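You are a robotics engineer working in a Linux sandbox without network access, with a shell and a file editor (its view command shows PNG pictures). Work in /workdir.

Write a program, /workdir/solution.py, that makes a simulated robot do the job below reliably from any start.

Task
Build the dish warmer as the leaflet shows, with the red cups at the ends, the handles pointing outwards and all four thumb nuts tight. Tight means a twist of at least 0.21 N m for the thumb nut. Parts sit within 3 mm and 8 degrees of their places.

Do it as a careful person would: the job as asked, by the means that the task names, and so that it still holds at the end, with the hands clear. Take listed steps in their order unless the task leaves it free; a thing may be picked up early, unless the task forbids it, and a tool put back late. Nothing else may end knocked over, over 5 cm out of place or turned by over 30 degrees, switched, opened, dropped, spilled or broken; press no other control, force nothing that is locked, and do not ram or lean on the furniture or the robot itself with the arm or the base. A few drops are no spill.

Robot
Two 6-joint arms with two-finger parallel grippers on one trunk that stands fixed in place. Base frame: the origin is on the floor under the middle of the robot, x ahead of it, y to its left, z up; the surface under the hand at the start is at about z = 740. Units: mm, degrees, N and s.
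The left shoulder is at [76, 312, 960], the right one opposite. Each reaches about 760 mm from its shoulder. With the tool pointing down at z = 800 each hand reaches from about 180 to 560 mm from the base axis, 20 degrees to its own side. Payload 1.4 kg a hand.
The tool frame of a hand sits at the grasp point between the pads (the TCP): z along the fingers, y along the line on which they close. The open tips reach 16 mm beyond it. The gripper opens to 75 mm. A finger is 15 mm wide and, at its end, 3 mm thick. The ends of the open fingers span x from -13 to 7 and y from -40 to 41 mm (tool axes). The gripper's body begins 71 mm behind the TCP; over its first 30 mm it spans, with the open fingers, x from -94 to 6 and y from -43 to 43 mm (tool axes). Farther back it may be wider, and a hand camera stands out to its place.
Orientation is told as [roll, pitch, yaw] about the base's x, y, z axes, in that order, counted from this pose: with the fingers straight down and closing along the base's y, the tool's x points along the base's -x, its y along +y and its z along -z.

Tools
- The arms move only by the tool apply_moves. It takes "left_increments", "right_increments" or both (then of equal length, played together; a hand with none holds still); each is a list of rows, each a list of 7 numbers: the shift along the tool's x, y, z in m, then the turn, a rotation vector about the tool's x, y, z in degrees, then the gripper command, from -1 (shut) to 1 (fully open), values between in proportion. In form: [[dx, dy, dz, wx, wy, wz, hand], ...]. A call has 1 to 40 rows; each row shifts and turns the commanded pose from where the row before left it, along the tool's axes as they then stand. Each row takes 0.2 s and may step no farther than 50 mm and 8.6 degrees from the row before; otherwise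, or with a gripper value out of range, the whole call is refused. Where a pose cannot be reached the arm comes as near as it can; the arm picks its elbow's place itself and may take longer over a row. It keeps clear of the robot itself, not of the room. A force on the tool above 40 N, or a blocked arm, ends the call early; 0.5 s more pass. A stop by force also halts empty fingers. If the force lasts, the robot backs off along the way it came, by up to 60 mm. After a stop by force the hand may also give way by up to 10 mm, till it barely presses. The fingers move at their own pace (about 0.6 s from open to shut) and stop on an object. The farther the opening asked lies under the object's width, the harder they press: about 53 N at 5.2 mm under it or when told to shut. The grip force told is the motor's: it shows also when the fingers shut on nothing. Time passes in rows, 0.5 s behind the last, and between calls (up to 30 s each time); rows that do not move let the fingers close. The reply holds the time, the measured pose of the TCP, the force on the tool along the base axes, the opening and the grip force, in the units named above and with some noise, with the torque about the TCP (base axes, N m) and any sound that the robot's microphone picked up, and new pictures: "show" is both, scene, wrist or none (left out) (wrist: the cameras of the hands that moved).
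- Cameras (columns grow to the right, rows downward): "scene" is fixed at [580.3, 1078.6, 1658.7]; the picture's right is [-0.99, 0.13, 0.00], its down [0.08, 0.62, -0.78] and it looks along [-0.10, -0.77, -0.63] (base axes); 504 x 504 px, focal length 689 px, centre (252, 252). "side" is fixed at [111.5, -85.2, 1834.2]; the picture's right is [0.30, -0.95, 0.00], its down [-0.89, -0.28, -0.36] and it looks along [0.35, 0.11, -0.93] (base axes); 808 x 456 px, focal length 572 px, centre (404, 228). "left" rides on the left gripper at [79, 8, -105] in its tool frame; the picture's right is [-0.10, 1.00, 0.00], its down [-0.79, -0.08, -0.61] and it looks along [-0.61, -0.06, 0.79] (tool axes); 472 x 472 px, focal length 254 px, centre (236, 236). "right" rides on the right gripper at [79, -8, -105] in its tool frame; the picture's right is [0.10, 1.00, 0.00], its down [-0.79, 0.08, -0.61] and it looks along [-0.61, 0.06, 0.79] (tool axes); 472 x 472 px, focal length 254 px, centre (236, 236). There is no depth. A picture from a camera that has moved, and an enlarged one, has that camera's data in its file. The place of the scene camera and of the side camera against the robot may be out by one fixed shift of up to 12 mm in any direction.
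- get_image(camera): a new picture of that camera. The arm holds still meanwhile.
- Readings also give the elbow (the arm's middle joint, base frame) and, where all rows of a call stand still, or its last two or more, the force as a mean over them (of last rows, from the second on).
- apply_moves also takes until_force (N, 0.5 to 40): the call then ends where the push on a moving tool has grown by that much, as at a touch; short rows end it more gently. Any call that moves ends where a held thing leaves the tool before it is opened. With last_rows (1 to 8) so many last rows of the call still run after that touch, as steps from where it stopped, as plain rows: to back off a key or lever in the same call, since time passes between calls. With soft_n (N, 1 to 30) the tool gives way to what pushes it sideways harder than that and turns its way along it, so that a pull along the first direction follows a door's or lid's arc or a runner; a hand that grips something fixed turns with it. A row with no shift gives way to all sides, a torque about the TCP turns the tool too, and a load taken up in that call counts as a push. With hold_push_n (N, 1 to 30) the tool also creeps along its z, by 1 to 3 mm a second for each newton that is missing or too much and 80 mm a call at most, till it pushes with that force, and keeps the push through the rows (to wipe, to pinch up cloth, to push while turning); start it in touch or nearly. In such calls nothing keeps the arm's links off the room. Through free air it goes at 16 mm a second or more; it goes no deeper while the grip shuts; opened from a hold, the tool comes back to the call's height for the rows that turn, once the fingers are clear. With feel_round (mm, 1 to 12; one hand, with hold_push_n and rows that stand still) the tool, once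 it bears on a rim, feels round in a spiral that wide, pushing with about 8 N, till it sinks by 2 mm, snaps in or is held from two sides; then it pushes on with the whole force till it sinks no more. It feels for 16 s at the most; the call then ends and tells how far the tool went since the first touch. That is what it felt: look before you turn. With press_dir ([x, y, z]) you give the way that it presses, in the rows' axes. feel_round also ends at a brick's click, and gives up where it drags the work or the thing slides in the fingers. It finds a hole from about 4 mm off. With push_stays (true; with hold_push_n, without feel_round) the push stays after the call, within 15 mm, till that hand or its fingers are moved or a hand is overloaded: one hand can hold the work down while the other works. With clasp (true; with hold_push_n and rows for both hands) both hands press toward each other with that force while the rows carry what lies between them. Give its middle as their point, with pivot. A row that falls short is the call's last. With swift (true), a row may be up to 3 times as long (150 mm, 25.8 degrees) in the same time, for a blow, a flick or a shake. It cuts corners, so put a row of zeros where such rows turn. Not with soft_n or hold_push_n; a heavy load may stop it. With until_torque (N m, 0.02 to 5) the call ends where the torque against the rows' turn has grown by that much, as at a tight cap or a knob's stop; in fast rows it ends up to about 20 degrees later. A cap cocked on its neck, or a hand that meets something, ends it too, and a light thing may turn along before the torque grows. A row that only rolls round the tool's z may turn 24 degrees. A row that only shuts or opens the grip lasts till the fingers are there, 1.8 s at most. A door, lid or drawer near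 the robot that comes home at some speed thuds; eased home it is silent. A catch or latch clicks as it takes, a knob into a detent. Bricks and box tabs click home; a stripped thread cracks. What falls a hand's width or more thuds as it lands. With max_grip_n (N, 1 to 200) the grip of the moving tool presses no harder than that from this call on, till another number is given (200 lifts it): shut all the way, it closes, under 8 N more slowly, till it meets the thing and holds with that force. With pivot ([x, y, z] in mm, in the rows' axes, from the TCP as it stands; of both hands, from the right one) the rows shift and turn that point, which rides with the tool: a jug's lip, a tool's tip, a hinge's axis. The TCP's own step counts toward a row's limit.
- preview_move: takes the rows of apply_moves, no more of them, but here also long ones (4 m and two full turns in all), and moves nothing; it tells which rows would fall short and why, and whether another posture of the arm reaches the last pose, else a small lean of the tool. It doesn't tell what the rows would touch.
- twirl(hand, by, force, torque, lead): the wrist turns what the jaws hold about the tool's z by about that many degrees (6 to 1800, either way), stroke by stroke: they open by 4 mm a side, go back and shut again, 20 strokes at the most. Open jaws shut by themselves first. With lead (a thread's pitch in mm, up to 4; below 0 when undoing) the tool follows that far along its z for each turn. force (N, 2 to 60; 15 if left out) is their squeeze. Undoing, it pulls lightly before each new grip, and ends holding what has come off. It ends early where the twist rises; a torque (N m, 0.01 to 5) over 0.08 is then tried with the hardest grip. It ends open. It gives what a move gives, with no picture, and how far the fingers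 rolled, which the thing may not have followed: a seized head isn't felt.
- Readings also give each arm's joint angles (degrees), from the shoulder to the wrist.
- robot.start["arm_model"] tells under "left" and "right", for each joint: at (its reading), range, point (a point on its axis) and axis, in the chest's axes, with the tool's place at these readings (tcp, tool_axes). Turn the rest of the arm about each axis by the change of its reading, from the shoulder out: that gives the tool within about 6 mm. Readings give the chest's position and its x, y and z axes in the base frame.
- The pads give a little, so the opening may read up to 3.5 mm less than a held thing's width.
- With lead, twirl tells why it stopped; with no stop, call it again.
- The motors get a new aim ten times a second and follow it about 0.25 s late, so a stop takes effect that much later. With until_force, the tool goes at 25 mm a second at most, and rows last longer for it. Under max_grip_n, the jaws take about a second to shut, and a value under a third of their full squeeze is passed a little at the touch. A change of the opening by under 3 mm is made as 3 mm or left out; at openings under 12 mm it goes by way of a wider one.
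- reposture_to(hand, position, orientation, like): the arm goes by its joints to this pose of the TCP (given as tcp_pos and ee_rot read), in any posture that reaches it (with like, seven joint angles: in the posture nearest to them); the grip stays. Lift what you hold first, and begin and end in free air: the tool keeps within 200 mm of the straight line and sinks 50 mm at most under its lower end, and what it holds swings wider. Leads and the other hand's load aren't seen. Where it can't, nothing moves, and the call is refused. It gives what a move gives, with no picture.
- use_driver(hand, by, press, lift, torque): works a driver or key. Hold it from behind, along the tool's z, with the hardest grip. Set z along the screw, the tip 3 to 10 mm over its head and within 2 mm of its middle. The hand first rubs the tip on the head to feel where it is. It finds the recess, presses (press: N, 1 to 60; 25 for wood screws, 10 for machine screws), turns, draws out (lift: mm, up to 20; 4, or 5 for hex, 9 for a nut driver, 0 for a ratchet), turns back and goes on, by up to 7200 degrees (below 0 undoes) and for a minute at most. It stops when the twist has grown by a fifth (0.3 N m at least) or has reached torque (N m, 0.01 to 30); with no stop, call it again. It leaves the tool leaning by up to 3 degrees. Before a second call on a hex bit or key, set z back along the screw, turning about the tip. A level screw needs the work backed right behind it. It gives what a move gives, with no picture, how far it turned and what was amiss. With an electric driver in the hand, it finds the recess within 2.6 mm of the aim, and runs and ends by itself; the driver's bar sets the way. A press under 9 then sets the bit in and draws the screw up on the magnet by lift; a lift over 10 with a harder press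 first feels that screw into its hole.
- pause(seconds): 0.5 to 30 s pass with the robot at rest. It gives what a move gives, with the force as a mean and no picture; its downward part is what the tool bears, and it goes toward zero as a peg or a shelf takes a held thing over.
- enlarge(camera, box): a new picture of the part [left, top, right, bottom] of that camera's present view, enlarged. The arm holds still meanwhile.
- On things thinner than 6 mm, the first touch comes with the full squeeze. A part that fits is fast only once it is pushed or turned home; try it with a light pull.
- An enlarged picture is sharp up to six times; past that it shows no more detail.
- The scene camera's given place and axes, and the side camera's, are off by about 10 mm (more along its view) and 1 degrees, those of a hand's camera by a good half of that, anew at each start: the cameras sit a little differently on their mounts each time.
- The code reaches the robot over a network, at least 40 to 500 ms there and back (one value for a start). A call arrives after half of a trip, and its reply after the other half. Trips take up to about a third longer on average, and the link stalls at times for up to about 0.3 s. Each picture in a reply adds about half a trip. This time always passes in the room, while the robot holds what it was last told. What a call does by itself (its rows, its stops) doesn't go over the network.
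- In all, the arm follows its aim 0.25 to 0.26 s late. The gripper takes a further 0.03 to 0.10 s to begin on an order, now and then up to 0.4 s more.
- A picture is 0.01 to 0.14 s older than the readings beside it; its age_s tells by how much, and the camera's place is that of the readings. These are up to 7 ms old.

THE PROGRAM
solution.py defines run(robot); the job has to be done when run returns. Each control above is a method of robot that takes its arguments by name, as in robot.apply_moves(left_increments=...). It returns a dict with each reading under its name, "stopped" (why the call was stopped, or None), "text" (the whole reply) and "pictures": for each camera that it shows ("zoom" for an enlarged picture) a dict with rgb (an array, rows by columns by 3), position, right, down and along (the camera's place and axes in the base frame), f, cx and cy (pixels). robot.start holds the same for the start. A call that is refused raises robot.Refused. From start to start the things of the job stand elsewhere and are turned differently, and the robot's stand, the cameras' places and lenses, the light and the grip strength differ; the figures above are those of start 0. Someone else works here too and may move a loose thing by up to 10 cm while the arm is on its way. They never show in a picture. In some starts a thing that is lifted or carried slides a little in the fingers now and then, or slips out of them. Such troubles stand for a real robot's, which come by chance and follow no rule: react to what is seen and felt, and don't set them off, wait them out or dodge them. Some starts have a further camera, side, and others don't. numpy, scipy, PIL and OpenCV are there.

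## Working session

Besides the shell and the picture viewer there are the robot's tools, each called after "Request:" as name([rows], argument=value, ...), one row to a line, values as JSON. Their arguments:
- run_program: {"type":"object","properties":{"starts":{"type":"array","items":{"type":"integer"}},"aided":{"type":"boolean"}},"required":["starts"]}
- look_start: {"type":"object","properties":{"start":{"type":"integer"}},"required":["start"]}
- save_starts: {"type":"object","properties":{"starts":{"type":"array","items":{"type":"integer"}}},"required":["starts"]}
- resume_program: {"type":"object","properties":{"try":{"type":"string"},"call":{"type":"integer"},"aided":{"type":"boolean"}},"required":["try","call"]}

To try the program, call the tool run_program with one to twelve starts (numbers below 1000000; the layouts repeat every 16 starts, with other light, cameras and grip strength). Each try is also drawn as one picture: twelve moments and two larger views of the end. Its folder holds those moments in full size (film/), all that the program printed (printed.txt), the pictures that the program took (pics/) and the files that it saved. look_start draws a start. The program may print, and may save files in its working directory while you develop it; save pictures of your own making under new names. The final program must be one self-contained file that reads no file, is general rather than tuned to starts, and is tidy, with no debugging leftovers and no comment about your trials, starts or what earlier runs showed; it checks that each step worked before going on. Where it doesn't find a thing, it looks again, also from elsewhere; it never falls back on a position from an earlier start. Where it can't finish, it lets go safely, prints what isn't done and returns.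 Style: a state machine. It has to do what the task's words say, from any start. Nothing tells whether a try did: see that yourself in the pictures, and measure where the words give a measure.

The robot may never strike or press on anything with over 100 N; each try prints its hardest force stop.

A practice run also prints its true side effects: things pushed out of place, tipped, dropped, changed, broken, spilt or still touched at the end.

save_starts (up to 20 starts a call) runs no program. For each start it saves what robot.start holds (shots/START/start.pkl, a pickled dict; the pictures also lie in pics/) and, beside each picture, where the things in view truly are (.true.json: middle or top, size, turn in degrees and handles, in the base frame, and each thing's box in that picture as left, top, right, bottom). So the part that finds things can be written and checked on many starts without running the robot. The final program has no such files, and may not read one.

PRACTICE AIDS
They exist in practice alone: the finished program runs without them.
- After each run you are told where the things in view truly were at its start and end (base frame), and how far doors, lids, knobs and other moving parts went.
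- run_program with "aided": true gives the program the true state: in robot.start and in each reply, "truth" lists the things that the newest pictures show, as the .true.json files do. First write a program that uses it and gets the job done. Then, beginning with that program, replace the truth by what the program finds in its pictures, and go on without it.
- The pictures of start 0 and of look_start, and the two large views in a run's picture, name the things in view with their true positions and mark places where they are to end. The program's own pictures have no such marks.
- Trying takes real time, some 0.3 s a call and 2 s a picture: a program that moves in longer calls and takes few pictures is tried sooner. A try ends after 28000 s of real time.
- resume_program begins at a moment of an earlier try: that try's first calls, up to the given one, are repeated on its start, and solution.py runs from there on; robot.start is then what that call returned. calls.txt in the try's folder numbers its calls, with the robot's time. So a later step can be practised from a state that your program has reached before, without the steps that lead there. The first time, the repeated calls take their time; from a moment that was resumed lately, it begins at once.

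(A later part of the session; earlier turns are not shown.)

```bash
cd /workdir; cat dev/src/60_plan.py dev/src/33_kinds.py; cat dev/devlog.py
```

```text
# ---------------------------------------------------------------- choosing grasps

SPARE = 14.0      # by how much the fingers open wider than the thing they go for
LOOSE = 8.0       # by how much they open to let it go
TOO_RISKY = 0.6


@dataclass
class Grasps:
    """Poses of the tool in the frame of a thing, with their sites, widths and risks of failing."""
    frames: np.ndarray
    sites: np.ndarray
    widths: np.ndarray
    risks: np.ndarray


@lru_cache(maxsize=None)
def grasps_of(kind):
    rows = []
    signs, pitches = (1,) if kind.round else (1, -1), every(15 if kind is BASE else 7.5)
    for (index, site), sign, pitch in itertools.product(enumerate(kind.sites), signs, pitches):
        axis, start = sign * site.axis, X if site.axis[2] else -Z
        turn = rot(pitch * axis) @ np.c_[np.cross(axis, start), axis, start]
        tip = 7.0 if abs(turn[2, 2]) > 0.9 else 4.5
        depths = [d for d in (-2, -0.5, 1, 3, 5, 8, 14, 22) if site.height / 2 - 25 < d < site.height - 4]
        for depth in depths[-5:] if site.height else [None]:
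            point, risk = site.point, 0.0
            if depth is not None:
                point = point - np.sign(turn[2, 2]) * (site.height / 2 - depth) * Z
                risk = np.exp(-(depth + tip) / 2.5)
            off_centre = 0 if kind.weight else np.linalg.norm(point) / 1500
            rows.append((pose(point - (16 - tip) * turn[:, 2], turn), index, site.width, risk + off_centre))
    return Grasps(*map(np.array, zip(*rows)))


def backed_off(tools):
    """Where the hand waits and looks before it goes down to these poses."""
    return shifted(tools, 22 * Z + 45 * unit(Z - tools[..., :3, 2]))


def stage_risk(arm, tools, openings, solids, scale):
    """The risk of running out of reach or of touching something; scale is the likely error."""
    room = arm.room(arm.joints_for(tools))
    risk = np.where(room > 0, 0.1 * np.exp(-np.maximum(room, 0) / 4), np.inf)
    able = np.isfinite(risk)
    if able.any():
        clear = hand_clearance(tools[able], openings[able], solids, 4 * scale)
        risk[able] += np.where(clear > 0, 0.3 * (np.exp(-np.maximum(clear, 0) / scale) - np.exp(-4)), np.inf)
    return risk


def risks_of(arm, tools, openings, solids, rises, wanted=True):
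    """The risk of coming down to each tool pose from these heights, or from backed off."""
    lean = angle(tools[..., :3, 2], -Z)
    risk = np.where(wanted & (lean < 56), 0.04 * (lean / 45) ** 2, np.inf)
    for mishap in arm.mishaps:
        near = np.linalg.norm(tools[..., :3, 3] - mishap[:3, 3], axis=-1) < 30
        risk += 0.2 * near * np.exp(2 * (np.sum(tools[..., :3, :3] * mishap[:3, :3], (-1, -2)) - 3))
    openings = np.broadcast_to(np.minimum(openings, 75), risk.shape)
    for rise in rises:
        live = np.isfinite(risk)
        if live.any():
            raised = backed_off(tools[live]) if rise is None else shifted(tools[live], rise * Z)
            risk[live] += stage_risk(arm, raised, openings[live], solids, 1.5 if rise == 0 else 2.5)
    return risk


def sight_risk(arm, tools, solids):
    """The risk that something hides the held thing from the hand's camera."""
    share = np.linspace(0.15, 0.75, 6)
    line = arm.mount[:3, 3] + np.outer(share, 12 * Z - arm.mount[:3, 3])
    room = clearance(place(tools, line), 24 * share, solids, 0).min(-1)
    return 0.08 * np.minimum(-room / 6, 1)


def best_of_alike(risk, tools):
    """For each grasp its least risk over the like poses of the thing, and the tool's pose for it."""
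    return risk.min(0), tools[risk.argmin(0), np.arange(risk.shape[1])]


def pick_risks(arm, thing, solids, wanted=True):
    grasps = grasps_of(thing.kind)
    tools = thing.kind.alike(thing.frame)[:, None] @ grasps.frames
    if not thing.kind.round:
        solids = np.concatenate([solids, thing.solids])
    risk = risks_of(arm, tools, grasps.widths + SPARE, solids, (0, 9, 24, None), wanted)
    return best_of_alike(risk + grasps.risks, tools)


def put_risks(arm, kind, frame, entry, solids, wanted=True):
    grasps = grasps_of(kind)
    tools = kind.alike(frame)[:, None] @ grasps.frames
    rises = sorted({0, 9, max(9, entry / 2), entry + 25})
    risk = risks_of(arm, tools, grasps.widths + LOOSE, solids, rises, wanted)
    live = np.isfinite(risk)
    if live.any():
        risk[live] += sight_risk(arm, shifted(tools[live], entry * Z), solids)
    return best_of_alike(risk, tools)


def seat_risks(arm, seat, base, solids):
    """A nut has to be held from straight above, since the hand goes on to turn it."""
    wanted = grasps_of(NUT).frames[:, 2, 2] < -0.999 if seat.kind is NUT else True
    frame = shifted(base.frame @ seat.frame, seat.drop * Z)
    return put_risks(arm, seat.kind, frame, seat.entry - seat.drop, solids, wanted)


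@dataclass
class Plan:
    """One hand takes a thing and puts it in its seat, or down where it is better to take."""
    risk: float
    arm: Arm
    thing: Thing
    width: float
    pick: np.ndarray
    put: np.ndarray
    rest: np.ndarray = None    # where the thing is set down, if it does not go to its seat


def join(arm, thing, picks, puts, more=0.0):
    risk = picks[0] + puts[0]
    k = risk.argmin()
    return Plan(risk[k] + more, arm, thing, grasps_of(thing.kind).widths[k], picks[1][k], puts[1][k])


def free_spots(kind, solids, near):
    """Some places on the bare table to set a thing down, the handiest first."""
    spots = np.array([(x, y, TABLE) for x in range(240, 481, 15) for y in range(-390, 391, 15)], float)
    size = np.hypot(*np.ptp(kind.shape.skin, axis=0)[:2]) / 2 if kind is HANDLE else 28
    room = clearance(spots + 4 * Z, size, solids, 60, -np.inf)
    cost = np.where(room > 12, np.linalg.norm(spots - near, axis=1) - 3 * room, np.inf)
    chosen = []
    while np.isfinite(cost.min()) and len(chosen) < 5:
        chosen.append(spots[cost.argmin()])
        cost[np.linalg.norm(spots - chosen[-1], axis=1) < 70] = np.inf
    return chosen


def stagings(kind, solids, near):
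    """Poses in which a thing may be set down on the table."""
    spots = free_spots(kind, solids, near)
    for tilt, _ in kind.rests[:1] if kind is NUT else kind.rests:
        rest = next(replace(kind, rests=[(tilt, [0])]).resting())
        for spot, turn in itertools.product(spots, [0] if kind.round and not tilt else every(45)):
            yield shifted(spin(turn) @ rest, spot - TABLE * Z)


def plan_part(arms, things, seat, base, solids_without):
    """The safest way to get one of the things into the seat or, failing that, closer to it."""
    solids = solids_without(things[0] if len(things) == 1 else None)
    puts = {arm: seat_risks(arm, seat, base, solids) for arm in arms}
    picks = {(arm, thing): pick_risks(arm, thing, solids_without(thing))
             for arm in arms for thing in things}
    best = min((join(arm, thing, pick, puts[arm], max(0, 0.7 - thing.merit))
                for (arm, thing), pick in picks.items()), key=lambda plan: plan.risk)
    if best.risk < 0.35:
        return best
    for frame in stagings(seat.kind, solids, place(base.frame, seat.frame[:3, 3] * [1, 1, 0])):
        staged = Thing(seat.kind, frame)
        later = min(join(arm, staged, pick_risks(arm, staged, solids, np.isfinite(puts[arm][0])),
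                         puts[arm]).risk for arm in arms)
        for arm in arms if later + 0.15 < best.risk else ():
            wanted = np.any([np.isfinite(picks[arm, thing][0]) for thing in things], 0)
            down = put_risks(arm, seat.kind, frame, 0, solids, wanted)
            plans = [replace(join(arm, thing, picks[arm, thing], down, later / 2 + 0.15), rest=frame)
                     for thing in things]
            best = min([best] + plans, key=lambda plan: plan.risk)
        if best.risk < 0.45:
            break
    return best


def plan_down(arm, solids):
    """The safest way to set down what the hand holds, as it holds it."""
    kind, grasp = arm.load.kind, inv(arm.load.frame) @ arm.tool
    frames = np.concatenate([kind.alike(frame) for frame in stagings(kind, solids, arm.tool[:3, 3])])
    risk = risks_of(arm, frames @ grasp, arm.opening + LOOSE, solids, (3, 25))
    best = (risk + angle(frames[:, :3, 2], Z) / 1000).argmin()
    return Plan(risk[best], arm, arm.load, arm.opening, arm.tool, frames[best] @ grasp, frames[best])


def underside(thing):
    """Points all over the bottom of the box round a thing, in its frame."""
    low, high = thing.kind.shape.skin.min(0), thing.kind.shape.skin.max(0)
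    return np.array([(x, y, low[2]) for x in np.linspace(low[0], high[0], 23)
                     for y in np.linspace(low[1], high[1], 9)])


def between(start, end, count):
    return nudged(start, np.outer(np.linspace(0, 1, count), gap(start, end)))


def plan_pair(arms, thing, route, solids):
    """The least risk with which both hands carry a thing along a route, and their grasps."""
    grasps, risks = grasps_of(thing.kind), []
    for arm in arms:
        risk = risks_of(arm, thing.frame @ grasps.frames, grasps.widths + SPARE,
                        np.concatenate([solids, thing.solids]), (0, 9, 24, None)) + grasps.risks
        later = risks_of(arm, route[:, None] @ grasps.frames, grasps.widths + LOOSE, solids, (0,),
                         np.isfinite(risk))
        last = risks_of(arm, route[-1] @ grasps.frames, grasps.widths + LOOSE, solids, (45,),
                        np.isfinite(risk))
        risks.append(risk + later.max(0) + last / 2)
    best = np.inf, None
    for sites in itertools.permutations(range(len(thing.kind.sites)), 2):
        a, b = (thing.kind.sites[k].point[:2] for k in sites)
        if np.linalg.norm(a - b) > 200:
            lopsided = abs(a[0] * b[1] - a[1] * b[0]) / np.linalg.norm(a - b) * thing.kind.weight / 1000
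            chosen = [np.where(grasps.sites == k, risk, np.inf) for k, risk in zip(sites, risks)]
            risk = sum(r.min() for r in chosen) + 3 * lopsided
            if risk < best[0]:
                frames = [grasps.frames[r.argmin()] for r in chosen]
                if hands_apart(route @ frames[0], route @ frames[1]):
                    best = risk, dict(zip(arms, frames))
    return best


def hands_apart(left, right):
    """Whether the hands keep clear of each other and the arms stay uncrossed."""
    balls = hand_balls()[:24]
    apart = np.linalg.norm(place(left, balls[:, :3])[:, None] - place(right, balls[:, :3])[:, :, None], axis=-1)
    return (apart - balls[:, 3] - balls[:, 3:4]).min() > 30 and (left - right)[:, 1, 3].min() > 0


def plan_shift(arms, thing, goals, solids):
    """A route on which both hands take a thing to one of the goals, or part of the way there."""
    points, best = underside(thing), (np.inf, None, None)

    def room(frames):
        return clearance(place(frames, points), 0, solids, 40, -np.inf).min(-1)

    goals, costs = map(np.array, zip(*goals))
    costs = costs + 0.5 * np.exp(-room(shifted(goals, 4 * Z)) / 10)
    sides = np.sign(np.array([gap(thing.frame, goal)[5] for goal in goals]))
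    for share in (1, 0.6, 0.35):
        for goal in [goals[np.where(sides == side, costs, np.inf).argmin()] for side in set(sides)]:
            goal = nudged(thing.frame, share * gap(thing.frame, goal))
            for height in (8, 40, 75):
                route = shifted(between(thing.frame, goal, 9), height * Z)
                needed = min(8, room(route[:1])[0] - 1)
                if room(shifted(route, -4 * Z)).min() > needed - 4 and room(shifted(goal[None], 4 * Z)) > 4:
                    route = np.concatenate([route, goal[None]])
                    risk, holds = plan_pair(arms, thing, route, solids)
                    best = min(best, (risk + height / 400, holds, route), key=lambda plan: plan[0])
                    break
        if best[0] < 2 * TOO_RISKY:
            break
    return best


# ---------------------------------------------------------------- kinds of things and their seats

@dataclass
class Site:
    """Two opposite faces that the fingers can hold: their middle, normal, distance and height."""
    point: np.ndarray
    axis: np.ndarray
    width: float
    height: float


@dataclass(eq=False)
class Kind:
    name: str
    shape: Shape
    colour: str
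    count: int
    rests: list                  # how it may rest: a tilt about its x, and headings worth trying
    lean: float                  # how far it may lean beyond that
    sites: tuple = ()
    round: bool = False
    mirror: np.ndarray = None    # an axis about which half a turn changes nothing
    weight: float = 0.0

    def resting(self):
        """Its resting poses over the origin of the table."""
        for tilt, headings in self.rests:
            frame = spin(tilt, X)
            frame[2, 3] = TABLE - place(frame, self.shape.skin)[:, 2].min()
            yield from spin(np.array(headings, float)) @ frame

    def alike(self, frame):
        """The poses in which it looks as in this one."""
        frames = frame[None]
        if self.round:
            frames = frame @ spin(np.degrees(np.arctan2(frame[2, 1], frame[2, 0])) + every(15))
        if self.mirror is not None:
            frames = np.concatenate([frames, frames @ spin(180, self.mirror)])
        return frames

    def nearest(self, goal, frame):
        """Of the poses in which it looks as in the goal, the one least turned from the frame."""
        goals = [goal] if self.mirror is None else [goal, goal @ spin(180, self.mirror)]
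        if self.round:
            goals = [pose(g[:3, 3], rot(swing(frame[:3, 2], g[:3, 2])) @ frame[:3, :3]) for g in goals]
        return min(goals, key=lambda g: np.linalg.norm(gap(frame, g)[3:]))


def every(step, end=360):
    return np.arange(0.0, end, step)


UPRIGHT = (0, [0])
NUT_HEIGHT = 14.0
BASE = Kind("base", base_shape(), "green", 1, [(0, every(6))], 0.5, weight=22.0, sites=[
    Site(rod + 86 * Z, axis, 8, 0) for rod in RODS for axis in disc(1, 0, 18)[:9]])
RED_CUP, BLUE_CUP = (
    Kind(colour + " cup", round_shape(23.5, 20, (20.6, 0)), colour, 2, [UPRIGHT], 8,
         [Site(ORIGIN, Y, 47, 20)], round=True) for colour in ("red", "blue"))
LIGHT = Kind("tea light", round_shape(19, 16), "white", 4, [UPRIGHT], 8,
             [Site(ORIGIN, Y, 38, 16)], round=True)
SNUFFER = Kind("snuffer", snuffer_shape(), "brass", 1, [UPRIGHT, (90, every(24))], 8,
               [Site(-6 * Z, Y, 24, 12)], round=True)
PILLAR = Kind("pillar", round_shape(10, 55, (4.5, 4.5)), "white", 4, [UPRIGHT, (90, every(15, 180))],
              5, [Site(ORIGIN, Y, 20, 55), Site(ORIGIN, Z, 55, 0)], round=True, mirror=Y)
GRID = Kind("grid", grid_shape(), "black", 1, [(0, every(4, 180))], 1, mirror=Z, weight=2.0, sites=[
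    Site(np.array([x, y, 0]), X, 22, 12) for x in (-145, 145) for y in (-37.5, 0, 37.5)])
HANDLE = Kind("handle", handle_shape(), "brown", 2, [(0, every(9))], 4, [
    Site(ORIGIN, X, 22, 10), Site(np.array([44.2, 0, 3]), X, 15.5, 16),
    Site(np.array([24, 32, 0]), Y, 10, 10), Site(np.array([24, -32, 0]), Y, 10, 10)])
NUT = Kind("thumb nut", round_shape(14, NUT_HEIGHT, (4.5, 4.5), 4), "brass", 4,
           [UPRIGHT, (25, every(60))], 8, [Site(2 * Z, Y, 28, 10)], round=True)
BOARDS = [Kind("board", board_shape(length, pegs), "pale", 1, [(0, every(4, 33) - 16)], 0.5)
          for length, pegs in ((280, [(69, y, 0) for y in (-105, -35, 35, 105)]), (240, [(11, -96, 0)]))]
PARTS = [RED_CUP, BLUE_CUP, LIGHT, SNUFFER, PILLAR, GRID, HANDLE, NUT]


@dataclass(eq=False)
class Seat:
    """The place of a part on the base."""
    kind: Kind
    frame: np.ndarray
    entry: float         # how far over its seat the part first meets what takes it
    drop: float = 1.0    # how far over its seat it may be let go
    bite: float = 4.0    # how far past the entry it surely is in

    def holds(self, thing, base):
        step = gap(self.kind.nearest(base.frame @ self.frame, thing.frame), thing.frame)
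        return max(np.linalg.norm(step[:2]), abs(step[2]), np.linalg.norm(step[3:]) / 2) < 3


def seats():
    """All the seats, in the order of the leaflet."""
    pillar_top = PLATE + 55
    grid_top, handle_top = pillar_top + 12, pillar_top + 22
    cups = zip((RED_CUP, BLUE_CUP, BLUE_CUP, RED_CUP), RINGS)
    return (
        [Seat(kind, pose(ring + (PLATE + 10) * Z), 4, 0) for kind, ring in cups]
        + [Seat(LIGHT, pose(ring + (PLATE + 20) * Z), 8, 1) for ring in RINGS]
        + [Seat(SNUFFER, pose(PEG + (PLATE + 12) * Z), 14, 2)]
        + [Seat(PILLAR, pose(rod + (PLATE + 27.5) * Z), ROD_TOP - PLATE, 2) for rod in RODS]
        + [Seat(GRID, pose((pillar_top + 6) * Z), ROD_TOP - pillar_top)]
        + [Seat(HANDLE, spin(turn) @ pose((145, 0, grid_top + 5)), ROD_TOP - grid_top, 2)
           for turn in (0, 180)]
        + [Seat(NUT, pose(rod + (handle_top + NUT_HEIGHT / 2) * Z), ROD_TOP - handle_top, 10, 0.5)
           for rod in RODS])

# ---- dev only: logging, pictures, checkpoints
import pickle, time, sys, os, types
np.set_printoptions(precision=2, suppress=True, linewidth=250)
LOG = open('log.txt', 'w', buffering=1); SHOTS = open('shots.pkl', 'wb'); TEXT = open('text.txt', 'w', buffering=1); DEV = dict(calls=0, shots=0, time=0)
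def log(*a): print(*['%.2f' % x if isinstance(x, float) else x for x in a], file=LOG)
def keep(view, **k):
    return dict(rgb=cv2.imencode('.png', view.rgb)[1], f=view.f, cx=view.centre[0] + .5, cy=view.centre[1] + .5, camera=view.camera, screens=view.screens, **k)
def shot(view, kind=None, frame=None, screens=NOTHING, tag=''):
    pickle.dump(keep(view, kind=kind and kind.name, frame=frame, more=screens.astype(np.float32), tag=tag, call=DEV['calls']), SHOTS); SHOTS.flush(); DEV['shots'] += 1
    return '#%d' % (DEV['shots'] - 1)
def called(rig, name, arguments, reply):
    DEV['calls'] += 1; DEV['time'] = reply.get('time', DEV['time'])
    if 'left_tcp_pos' in reply: rig.last = {k: v for k, v in reply.items() if k not in ('pictures', 'truth')}
    rest = [l for l in reply['text'].split('\n') if not l.startswith(('left_', 'right_', 'chest', 'time'))]
    if name not in ('enlarge', 'get_image'): TEXT.write('%d %s %s\n' % (DEV['calls'], name, rest))
    if name == 'twirl' or reply.get('stopped'): log('    !!', name, reply.get('stopped'), '|', ' '.join(l for l in reply['text'].split('\n') if not l.startswith(('left_', 'right_', 'chest', 'time')))[:400])
    for k in reply:
        if 'sound' in k or 'heard' in k: log('    !! sound', k, reply[k])
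ALLKINDS = lambda: [BASE] + PARTS + BOARDS
class P(pickle.Pickler):
    def persistent_id(self, o):
        if isinstance(o, Kind): return 'K%d' % ALLKINDS().index(o)
        if isinstance(o, type) and globals().get(o.__name__) is o and o.__module__ == __name__: return 'C' + o.__name__
        if o is DEV.get('robot'): return 'R'
        if isinstance(o, State): return 'S' + o.name
    def reducer_override(self, o):
        if not isinstance(o, type) and type(o).__module__ == __name__ and hasattr(o, '__dict__') and not callable(o):
            return object.__new__, (type(o),), {k: v for k, v in o.__dict__.items() if k not in ('views',)}
        return NotImplemented
class U(pickle.Unpickler):
    def persistent_load(self, p):
        return ALLKINDS()[int(p[1:])] if p[0] == 'K' else globals()[p[1:]] if p[0] == 'C' else State[p[1:]] if p[0] == 'S' else DEV['robot']
def checkpoint(job, state):
    DEV['robot'] = job.rig.robot
    log('==', state.name, 'call', DEV['calls'], 't', DEV['time'], 'cpu', time.process_time())
    if state.name in ('CHOOSE', 'FIT', 'TIGHTEN', 'SURVEY'):
        with open('state%04d.pkl' % DEV['calls'], 'wb') as f: P(f).dump((job, state, DEV['calls']))
def resumed(robot):
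    DEV['robot'] = robot
    if robot.start.get('time', 0) > 0.5:
        job, state, DEV['calls'] = U(open(open('/workdir/dev/resume.txt').read().strip(), 'rb')).load()
        for a in job.arms: a.__dict__.setdefault('mishaps', [])
        job.__dict__.setdefault('lost', None)
        fresh = seats(); job.todo = fresh[len(fresh) - len(job.todo):]; job.filled = fresh[:len(job.filled)]
        return job, state
    return Job(robot), State.CALIBRATE
MOVES = open('moves.pkl', 'wb')
def record(arm, before, path, free):
    pickle.dump(dict(hand=arm.hand, before=before, path=path, free=free, way=arm.way, command=arm.command, joints=arm.joints, state=arm.friction.state.copy(), sag=arm.sag(arm.joints), call=DEV['calls']), MOVES); MOVES.flush()
```

```bash
cd /workdir; cat dev/src/10_math.py dev/src/20_shape.py dev/src/25_parts.py dev/src/27_hand.py
```

```text
"""Builds the dish warmer of the leaflet with two arms.

Units are mm and degrees, and a pose is a 4 x 4 matrix in the robot's base frame. The file goes
from geometry over vision, arm control and planning to the job itself, which is a state machine.
"""
import itertools
from dataclasses import dataclass, replace
from enum import Enum, auto
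from functools import cached_property, lru_cache

import cv2
import numpy as np
from scipy.optimize import least_squares
from scipy.spatial import ConvexHull
from scipy.spatial.transform import Rotation

# ---------------------------------------------------------------- poses

X, Y, Z = np.eye(3)
RAD = np.pi / 180
TABLE = 740.0
HANDS = ("left", "right")
DOWN = np.diag([-1.0, 1.0, -1.0])


def unit(v):
    return v / np.maximum(np.linalg.norm(v, axis=-1, keepdims=True), 1e-9)


def rot(vector):
    """Rotation matrices of rotation vectors."""
    matrices = Rotation.from_rotvec(np.reshape(vector, (-1, 3)) * RAD).as_matrix()
    return matrices.reshape(np.shape(vector) + (3,))


def rotvec(matrix):
    return Rotation.from_matrix(matrix).as_rotvec() / RAD


def pose(position=(0, 0, 0), rotation=np.eye(3)):
    """One pose, or a stack of them."""
    position, rotation = np.asarray(position, float), np.asarray(rotation, float)
    out = np.zeros(np.broadcast_shapes(position.shape[:-1], rotation.shape[:-2]) + (4, 4))
    out[..., :3, :3], out[..., :3, 3], out[..., 3, 3] = rotation, position, 1
    return out


def spin(angle, axis=Z):
    return pose(rotation=rot(np.multiply.outer(angle, axis)))


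def inv(frame):
    return np.linalg.inv(frame)


def place(frame, points):
    """Points given in a frame (or a stack of frames), in that frame's parent."""
    return np.asarray(points, float) @ np.swapaxes(frame[..., :3, :3], -1, -2) + (
        frame[..., None, :3, 3] if np.ndim(points) > 1 else frame[..., :3, 3])


def nudged(frame, step):
    """The frame shifted by step[:3] and turned about its own origin by step[3:]."""
    return pose(frame[:3, 3] + step[..., :3], rot(step[..., 3:]) @ frame[:3, :3])


def shifted(frame, shift):
    return pose(frame[..., :3, 3] + shift, frame[..., :3, :3])


def gap(frame, other):
    """The step that nudges the frame onto the other one."""
    turn = rotvec(other[..., :3, :3] @ np.swapaxes(frame[..., :3, :3], -1, -2))
    return np.concatenate([other[..., :3, 3] - frame[..., :3, 3], turn], -1)


def close(frame, other, distance, degrees):
    step = gap(frame, other)
    return np.linalg.norm(step[:3]) < distance and np.linalg.norm(step[3:]) < degrees


def angle(a, b):
    return np.degrees(np.arccos(np.clip(np.sum(unit(a) * unit(b), -1), -1, 1)))


def swing(a, b):
    """The shortest rotation vector that turns direction a onto direction b."""
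    return unit(np.cross(a, b)) * angle(a, b)


def heading(frame):
    return np.degrees(np.arctan2(frame[1, 0], frame[0, 0]))


def wrap(degrees):
    return (degrees + 180) % 360 - 180


def spread(across, up, tilt, turn):
    """Covariance of a pose from its standard deviations."""
    return np.diag(np.square([across, across, up, tilt, tilt, turn], dtype=float))


# ---------------------------------------------------------------- shapes

PLANES = 14
NOTHING = np.zeros((0, PLANES, 4))


def hull(points):
    """The convex solid round the points, as rows [n, d] with n.x + d <= 0 inside."""
    planes = np.unique(ConvexHull(points).equations.round(5) + 0.0, axis=0)
    return np.resize(planes, (PLANES, 4))


def corners(low, high):
    return np.array(list(itertools.product(*zip(low, high))), float)


def disc(radius, z, count=12):
    turn = np.arange(count) * 2 * np.pi / count
    return np.c_[radius * np.cos(turn), radius * np.sin(turn), np.full(count, z)]


def clearance(points, radii, solids, enough, floor=TABLE):
    """How far each ball stays from the solids and the table, counted up to enough."""
    radii = np.broadcast_to(radii, points.shape[:-1])
    out = np.minimum(points[..., 2] - radii - floor, enough).ravel()
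    balls = np.c_[points.reshape(-1, 3), radii.ravel()].astype(np.float32)
    box = np.c_[corners(balls[:, :3].min(0), balls[:, :3].max(0)), np.ones(8)]
    apart = (solids @ box.T > enough + radii.max()).all(2).any(1)
    for solid in solids[~apart].astype(np.float32):
        near, close, far = np.arange(len(balls)), balls, -np.inf
        for plane in solid[np.argsort(-solid[:, :3] @ balls[0, :3] - solid[:, 3])]:
            far = np.maximum(far, close @ np.append(plane[:3], np.float32(-1)) + plane[3])
            keep = far < enough
            near, close, far = near[keep], close[keep], far[keep]
            if not len(near):
                break
        out[near] = np.minimum(out[near], far)
    return out.reshape(radii.shape)


def hidden(points, eye, solids, shrink=0.0):
    """Whether a solid stands between the eye and each of the points."""
    if not len(solids) or not len(points):
        return np.zeros(len(points), bool)
    ends = solids @ np.c_[np.vstack([eye, corners(points.min(0), points.max(0))]), np.ones(9)].T
    planes = solids[~(ends > 0).all(2).any(1)].reshape(-1, 4)
    if not len(planes):
        return np.zeros(len(points), bool)
    at_point = (points @ planes[:, :3].T + planes[:, 3] + shrink).reshape(len(points), -1, PLANES)
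    slope = (planes[:, :3] @ eye + planes[:, 3] + shrink).reshape(-1, PLANES) - at_point
    cut = -at_point / np.where(slope == 0, 1e-9, slope)
    enter = np.where(slope < 0, cut, 0).max(-1)
    leave = np.where(slope >= 0, cut, 1).min(-1)
    return ((leave - enter) * np.linalg.norm(eye - points, axis=1)[:, None] > 1.5).any(-1)


class Shape:
    """A rigid thing: the edges that a camera sees of it and the convex solids that it fills."""

    def __init__(self, pitch, tolerance=0.1):
        self.pitch, self.tolerance = pitch, tolerance
        self.edges = np.zeros((0, 15))    # point, tangent, both faces, bevel, shading, weight
        self.flanks = np.zeros((0, 6))    # point on an upright axis, radius, its slope, weight
        self.solids = NOTHING
        self.skin = np.zeros((0, 3))      # the corners of the solids
        self.core = np.zeros((0, 3))      # points well inside them

    def _stations(self, length):
        count = max(1, round(length / self.pitch))
        return (np.arange(count) + 0.5) / count

    def edge(self, points, tangent, face, other, bevel=0.0, shading=0, weight=1.0):
        """Shading is 1 where the first face looks brighter than the other, -1 where darker."""
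        columns = [np.broadcast_to(v, points.shape) for v in (points, tangent, face, other)]
        rest = np.tile([bevel, shading, weight], (len(points), 1))
        self.edges = np.vstack([self.edges, np.hstack(columns + [rest])])

    def line(self, start, end, face, other, **looks):
        start, way = np.array(start, float), np.subtract(end, start)
        self.edge(start + np.outer(self._stations(np.linalg.norm(way)), way), unit(way),
                  face, other, **looks)

    def circle(self, centre, radius, face, other, **looks):
        """The faces are given by their outward and upward parts."""
        out = disc(1, 0, max(12, len(self._stations(2 * np.pi * radius))))
        self.edge(centre + radius * out, np.cross(Z, out), unit(face[0] * out + face[1] * Z),
                  unit(other[0] * out + other[1] * Z), **looks)

    def flank(self, foot, radius, top, top_radius, weight=1.0):
        """The smooth side of an upright cone or cylinder."""
        height = top - foot[2]
        self.flanks = np.vstack([self.flanks] + [
            [*(foot + s * height * Z), radius + s * (top_radius - radius),
             (top_radius - radius) / height, weight] for s in self._stations(height)])

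    def solid(self, points):
        self.solids = np.concatenate([self.solids, hull(points)[None]])
        self.skin = np.vstack([self.skin, points])
        middle = np.mean(points, 0)
        self.core = np.vstack([self.core, middle, middle + 0.7 * (points[::len(points) // 8] - middle)])

    def drum(self, centre, radius, low, high, top_radius=None):
        self.solid(np.vstack([disc(radius, low), disc(top_radius or radius, high)]) + centre)

    def bar(self, low, high, bevel, along=(0, 1, 2), **looks):
        """A box, with its edges along the given axes."""
        self.solid(corners(low, high))
        for axis in along:
            b, c = (axis + 1) % 3, (axis + 2) % 3
            for sb, sc in itertools.product((-1, 1), repeat=2):
                start = np.array(low, float)
                start[b], start[c] = (high if sb > 0 else low)[b], (high if sc > 0 else low)[c]
                end = start.copy()
                start[axis], end[axis] = low[axis] + bevel, high[axis] - bevel
                self.line(start, end, sb * np.eye(3)[b], sc * np.eye(3)[c], bevel=bevel, **looks)

    @cached_property
    def patches(self):
        """Points on the surface, a little way in from its edges, and their normals."""
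        point, a, b = self.edges[:, :3], self.edges[:, 6:9], self.edges[:, 9:12]
        inset, cosine = 1.6 + self.edges[:, 12:13], np.sum(a * b, 1, keepdims=True)
        crease = cosine[:, 0] < 0.9
        out = disc(1, 0)
        flank = self.flanks[:, None, :3] + self.flanks[:, None, 3:4] * out
        return (np.vstack([(point + inset * unit(cosine * a - b))[crease],
                           (point + inset * unit(cosine * b - a))[crease], *flank]),
                np.vstack([a[crease], b[crease], np.tile(out, (len(flank), 1))]))

    def solids_at(self, frame):
        return self.solids @ inv(frame)

    def outline(self, frame, eye):
        """Points, tangents, brighter sides and weights (0 if turned away) of all the edges."""
        eye = place(inv(frame), eye)
        point, tangent, a, b = (self.edges[:, k:k + 3] for k in range(0, 12, 3))
        bevel, shading, weight = self.edges[:, 12:13], self.edges[:, 13:14], self.edges[:, 14]
        core = point - bevel * (a + b)
        sight = unit(eye - core)
        fa, fb = np.sum(a * sight, 1), np.sum(b * sight, 1)
        crease = (fa > 0) & (fb > 0)
        normal = unit(np.where(crease[:, None], a + b, abs(fb)[:, None] * a + abs(fa)[:, None] * b))
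        point = core + bevel * normal
        side = np.cross(tangent, sight)
        first = np.where(fa > 0, np.sum(side * (np.sum(a * b, 1)[:, None] * a - b), 1),
                         np.sum(side * b, 1))
        bright = shading * np.sign(first)[:, None] * side
        weight = weight * (np.maximum(fa, fb) > 0.12) * np.where(
            crease, (np.minimum(fa, fb) > 0.06) / (1 + bevel[:, 0] ** 2), 1)

        centre, radius, slope = self.flanks[:, :3], self.flanks[:, 3], self.flanks[:, 4]
        away = eye - centre
        cosine = (radius + slope * away[:, 2]) / np.maximum(np.hypot(away[:, 0], away[:, 1]), 1e-6)
        turn = np.arctan2(away[:, 1], away[:, 0]) + np.outer([1, -1], np.arccos(cosine.clip(-1, 1)))
        out = np.stack([np.cos(turn), np.sin(turn), 0 * turn], -1)
        point = np.vstack([point, *(centre + radius[:, None] * out)])
        tangent = np.vstack([tangent, *unit(slope[:, None] * out + Z)])
        bright = np.vstack([bright, *(0 * out)])
        weight = np.r_[weight, np.tile(self.flanks[:, 5] * (abs(cosine) < 0.95), 2)]
        rotation = frame[:3, :3].T
        return place(frame, point), tangent @ rotation, bright @ rotation, weight


# ---------------------------------------------------------------- the parts

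ORIGIN = np.zeros(3)
UP, UNDER, OUT, IN = (0, 1), (0, -1), (1, 0), (-1, 0)
PLATE, ROD_TOP = 14.4, 105.0
RODS = np.array([[x, y, 0.0] for x in (-145, 145) for y in (45, -45)])
RINGS = np.array([[x, 12, 0.0] for x in (-90, -30, 30, 90)])
PEG = np.array([0, -44, 0.0])


def base_shape():
    """The origin lies on the table under the plate's middle, and x runs along the plate."""
    shape = Shape(3.0, 0.25)
    shape.solid(corners((-165, -65, 0), (165, 65, PLATE)))
    for s in (-1, 1):
        shape.line((-162, 65 * s, PLATE), (162, 65 * s, PLATE), Z, s * Y, bevel=3.0)
        shape.line((165 * s, -62, PLATE), (165 * s, 62, PLATE), Z, s * X, bevel=3.0)
    for ring, (radius, wall) in itertools.product(RINGS, ((24.2, IN), (27.7, OUT))):
        shape.circle(ring + (PLATE + 4) * Z, radius, UP, wall, shading=1)
        shape.circle(ring + PLATE * Z, radius, UNDER, wall, shading=1, weight=0.6)
    for rod in RODS:
        shape.flank(rod + (PLATE + 2) * Z, 3.95, ROD_TOP - 3, 3.95, weight=0.7)
        shape.circle(rod + ROD_TOP * Z, 3.0, UP, (1, 1), weight=0.5)
        shape.drum(rod, 4.1, PLATE, ROD_TOP)
    shape.flank(PEG + PLATE * Z, 3.95, PLATE + 13, 3.95)
    shape.drum(PEG, 4.1, PLATE, PLATE + 14)
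    return shape


def round_shape(radius, height, holes=(0.0, 0.0), foot=0.0, side_weight=1.0):
    """A drum about its middle, with holes in its top and bottom; its lowest bit may recede."""
    shape = Shape(2.0)
    low, high = foot - height / 2, height / 2
    shape.circle(high * Z, radius, UP, OUT)
    shape.circle(low * Z, radius, UNDER, OUT, weight=side_weight)
    for hole, z, face in zip(holes, (high, -high), (UP, UNDER)):
        if hole:
            shape.circle(z * Z, hole, face, face)
    shape.flank(low * Z, radius, high, radius, weight=side_weight)
    shape.drum(ORIGIN, radius, -high, high)
    return shape


def snuffer_shape():
    """The origin lies where the straight foot goes over into the cone."""
    shape = Shape(1.5)
    shape.circle(-12 * Z, 12.0, UNDER, OUT)
    shape.circle(-12 * Z, 4.5, UNDER, UNDER)
    profile = [(-12, 12.0), (0, 12.0), (18, 4.0), (23, 5.5)]
    for (low, radius), (high, top_radius) in zip(profile, profile[1:]):
        shape.flank(low * Z, radius, high, top_radius)
    shape.circle(23 * Z, 5.5, (0.4, 1), (1, -0.3))
    shape.drum(ORIGIN, 12.0, -12, 0)
    shape.drum(ORIGIN, 12.0, 0, 25, 4.0)
    return shape


def grid_shape():
    shape = Shape(4.0)
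    for x in (-145, 145):
        shape.bar((x - 11, -60, -6), (x + 11, 60, 6), 0.0)
    for y in (-56, -19, 19, 56):
        shape.bar((-134, y - 4, -6), (134, y + 4, 6), 0.6, along=[0])
    for rod, s in itertools.product(RODS, (-1, 1)):
        shape.circle(rod + 6 * s * Z, 4.75, (0, s), (0, s))
    return shape


def handle_shape():
    """The origin lies in the middle of the bar with the holes, and x points to the grip."""
    shape = Shape(3.0)
    shape.bar((-11, -60, -5), (11, 60, 5), 0.0)
    shape.bar((36.5, -40, -5), (52, 40, 11), 3.0)
    for s in (-1, 1):
        shape.bar((11, 32 * s - 5, -5), (36.5, 32 * s + 5, 5), 0.6, along=[0])
        shape.circle(45 * s * Y + 5 * Z, 4.75, UP, UP)
        shape.circle(45 * s * Y - 5 * Z, 4.75, UNDER, UNDER)
    return shape


def board_shape(length, pegs):
    """One of the boards that the parts are laid out on; the origin lies in its top."""
    shape = Shape(5.0)
    shape.solid(corners((-95, -length / 2, -8), (95, length / 2, 0)))
    for s in (-1, 1):
        shape.line((95 * s, -length / 2, 0), (95 * s, length / 2, 0), Z, s * X, shading=1)
        shape.line((-95, s * length / 2, 0), (95, s * length / 2, 0), Z, s * Y, shading=1)
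    for peg in np.array(pegs, float):
        shape.flank(peg, 3.5, 10, 3.5, weight=2)
        shape.drum(peg, 4.5, 0, 12)
    return shape


def finger_outline(opening):
    """The dark outline of both fingers as the hand's camera sees it, in the tool's frame."""
    shape = Shape(1.5)
    back = [(6.2, 3.1, 13.4), (6.2, 7.5, -11.6), (6.3, 11.6, -21.6), (6.3, 18.0, -36.5)]
    face = [(-9.0, 0.1, 11.4), (-22.0, 0.4, -2.8), (-30.0, 1.0, -11.8)]
    tip = [(7.3, 0.6, 14.1), (7.3, 2.5, 14.1)]
    for s in (-1, 1):
        for line, outside, count in ((back, s * Y, 1), (face, -s * Y, 1), (tip, Z, 6)):
            points = (np.array(line) + opening / 2 * Y) * [1, s, 1]
            for start, end in zip(points, points[1:]):
                shape.line(start, end, outside, (X - Z + outside) / 3, shading=1, weight=count)
    return shape


# A finger at some places along the tool's z: how far it reaches to -x, and how thick it is.
FINGER = np.array([(-71.0, -94.0, 15.0), (-47.0, -64.0, 23.0), (-11.6, -30.0, 7.5), (16.0, -6.0, 2.7)])
FINGER_BACK = 6.3


def hand_screens(opening):
    """The solids of a hand that block the sight of its own camera, in the tool's frame."""
    pieces = [corners((-100, -55, -200), (8, 55, -64))]
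    for s, k in itertools.product((-1, 1), range(3)):
        pieces.append([(x, s * (opening / 2 + y), z + 0.8) for z, far, thick in FINGER[k:k + 2]
                       for x, y in ((FINGER_BACK + 0.8, -0.8), (FINGER_BACK + 0.8, thick + 0.8),
                                    (far - 0.8, -0.8), (far - 0.8, 3))])
    return np.array([hull(piece) for piece in pieces])


@lru_cache(maxsize=None)
def hand_balls():
    """Balls that make up the shut hand, its camera and its wrist: [x, y, z, radius, finger]."""
    balls = [(79, 0, -105, 26, 0), (40, 0, -122, 16, 0), (-44, 0, -125, 48, 0), (-44, 0, -170, 66, 0)]
    balls += [(x, y, -85, 14, 0) for x in np.linspace(-83, -5, 5) for y in np.linspace(-34, 34, 4)]
    for z in (14.6, 11, 7, 2, -4, -11, -19, -28, -38, -49, -61):
        far, thick = (np.interp(z, FINGER[:, 0], FINGER[:, k]) for k in (1, 2))
        radius = thick / 2
        count = int((FINGER_BACK - far) / max(5, 1.5 * radius)) + 1
        balls += [(x, s * radius, z, radius, s) for s in (-1, 1)
                  for x in np.linspace(far + radius, FINGER_BACK - radius, count)]
    return np.array(balls)


def hand_clearance(tools, opening, solids, enough):
    """How far the hand stays from everything at each of its poses."""
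    balls = hand_balls()
    apart = np.reshape(opening, (-1, 1)) / 2 * tools[:, :3, 1]
    points = place(tools, balls[:, :3]) + balls[:, 4:] * apart[:, None]
    return clearance(points, balls[:, 3], solids, enough).min(-1)
```

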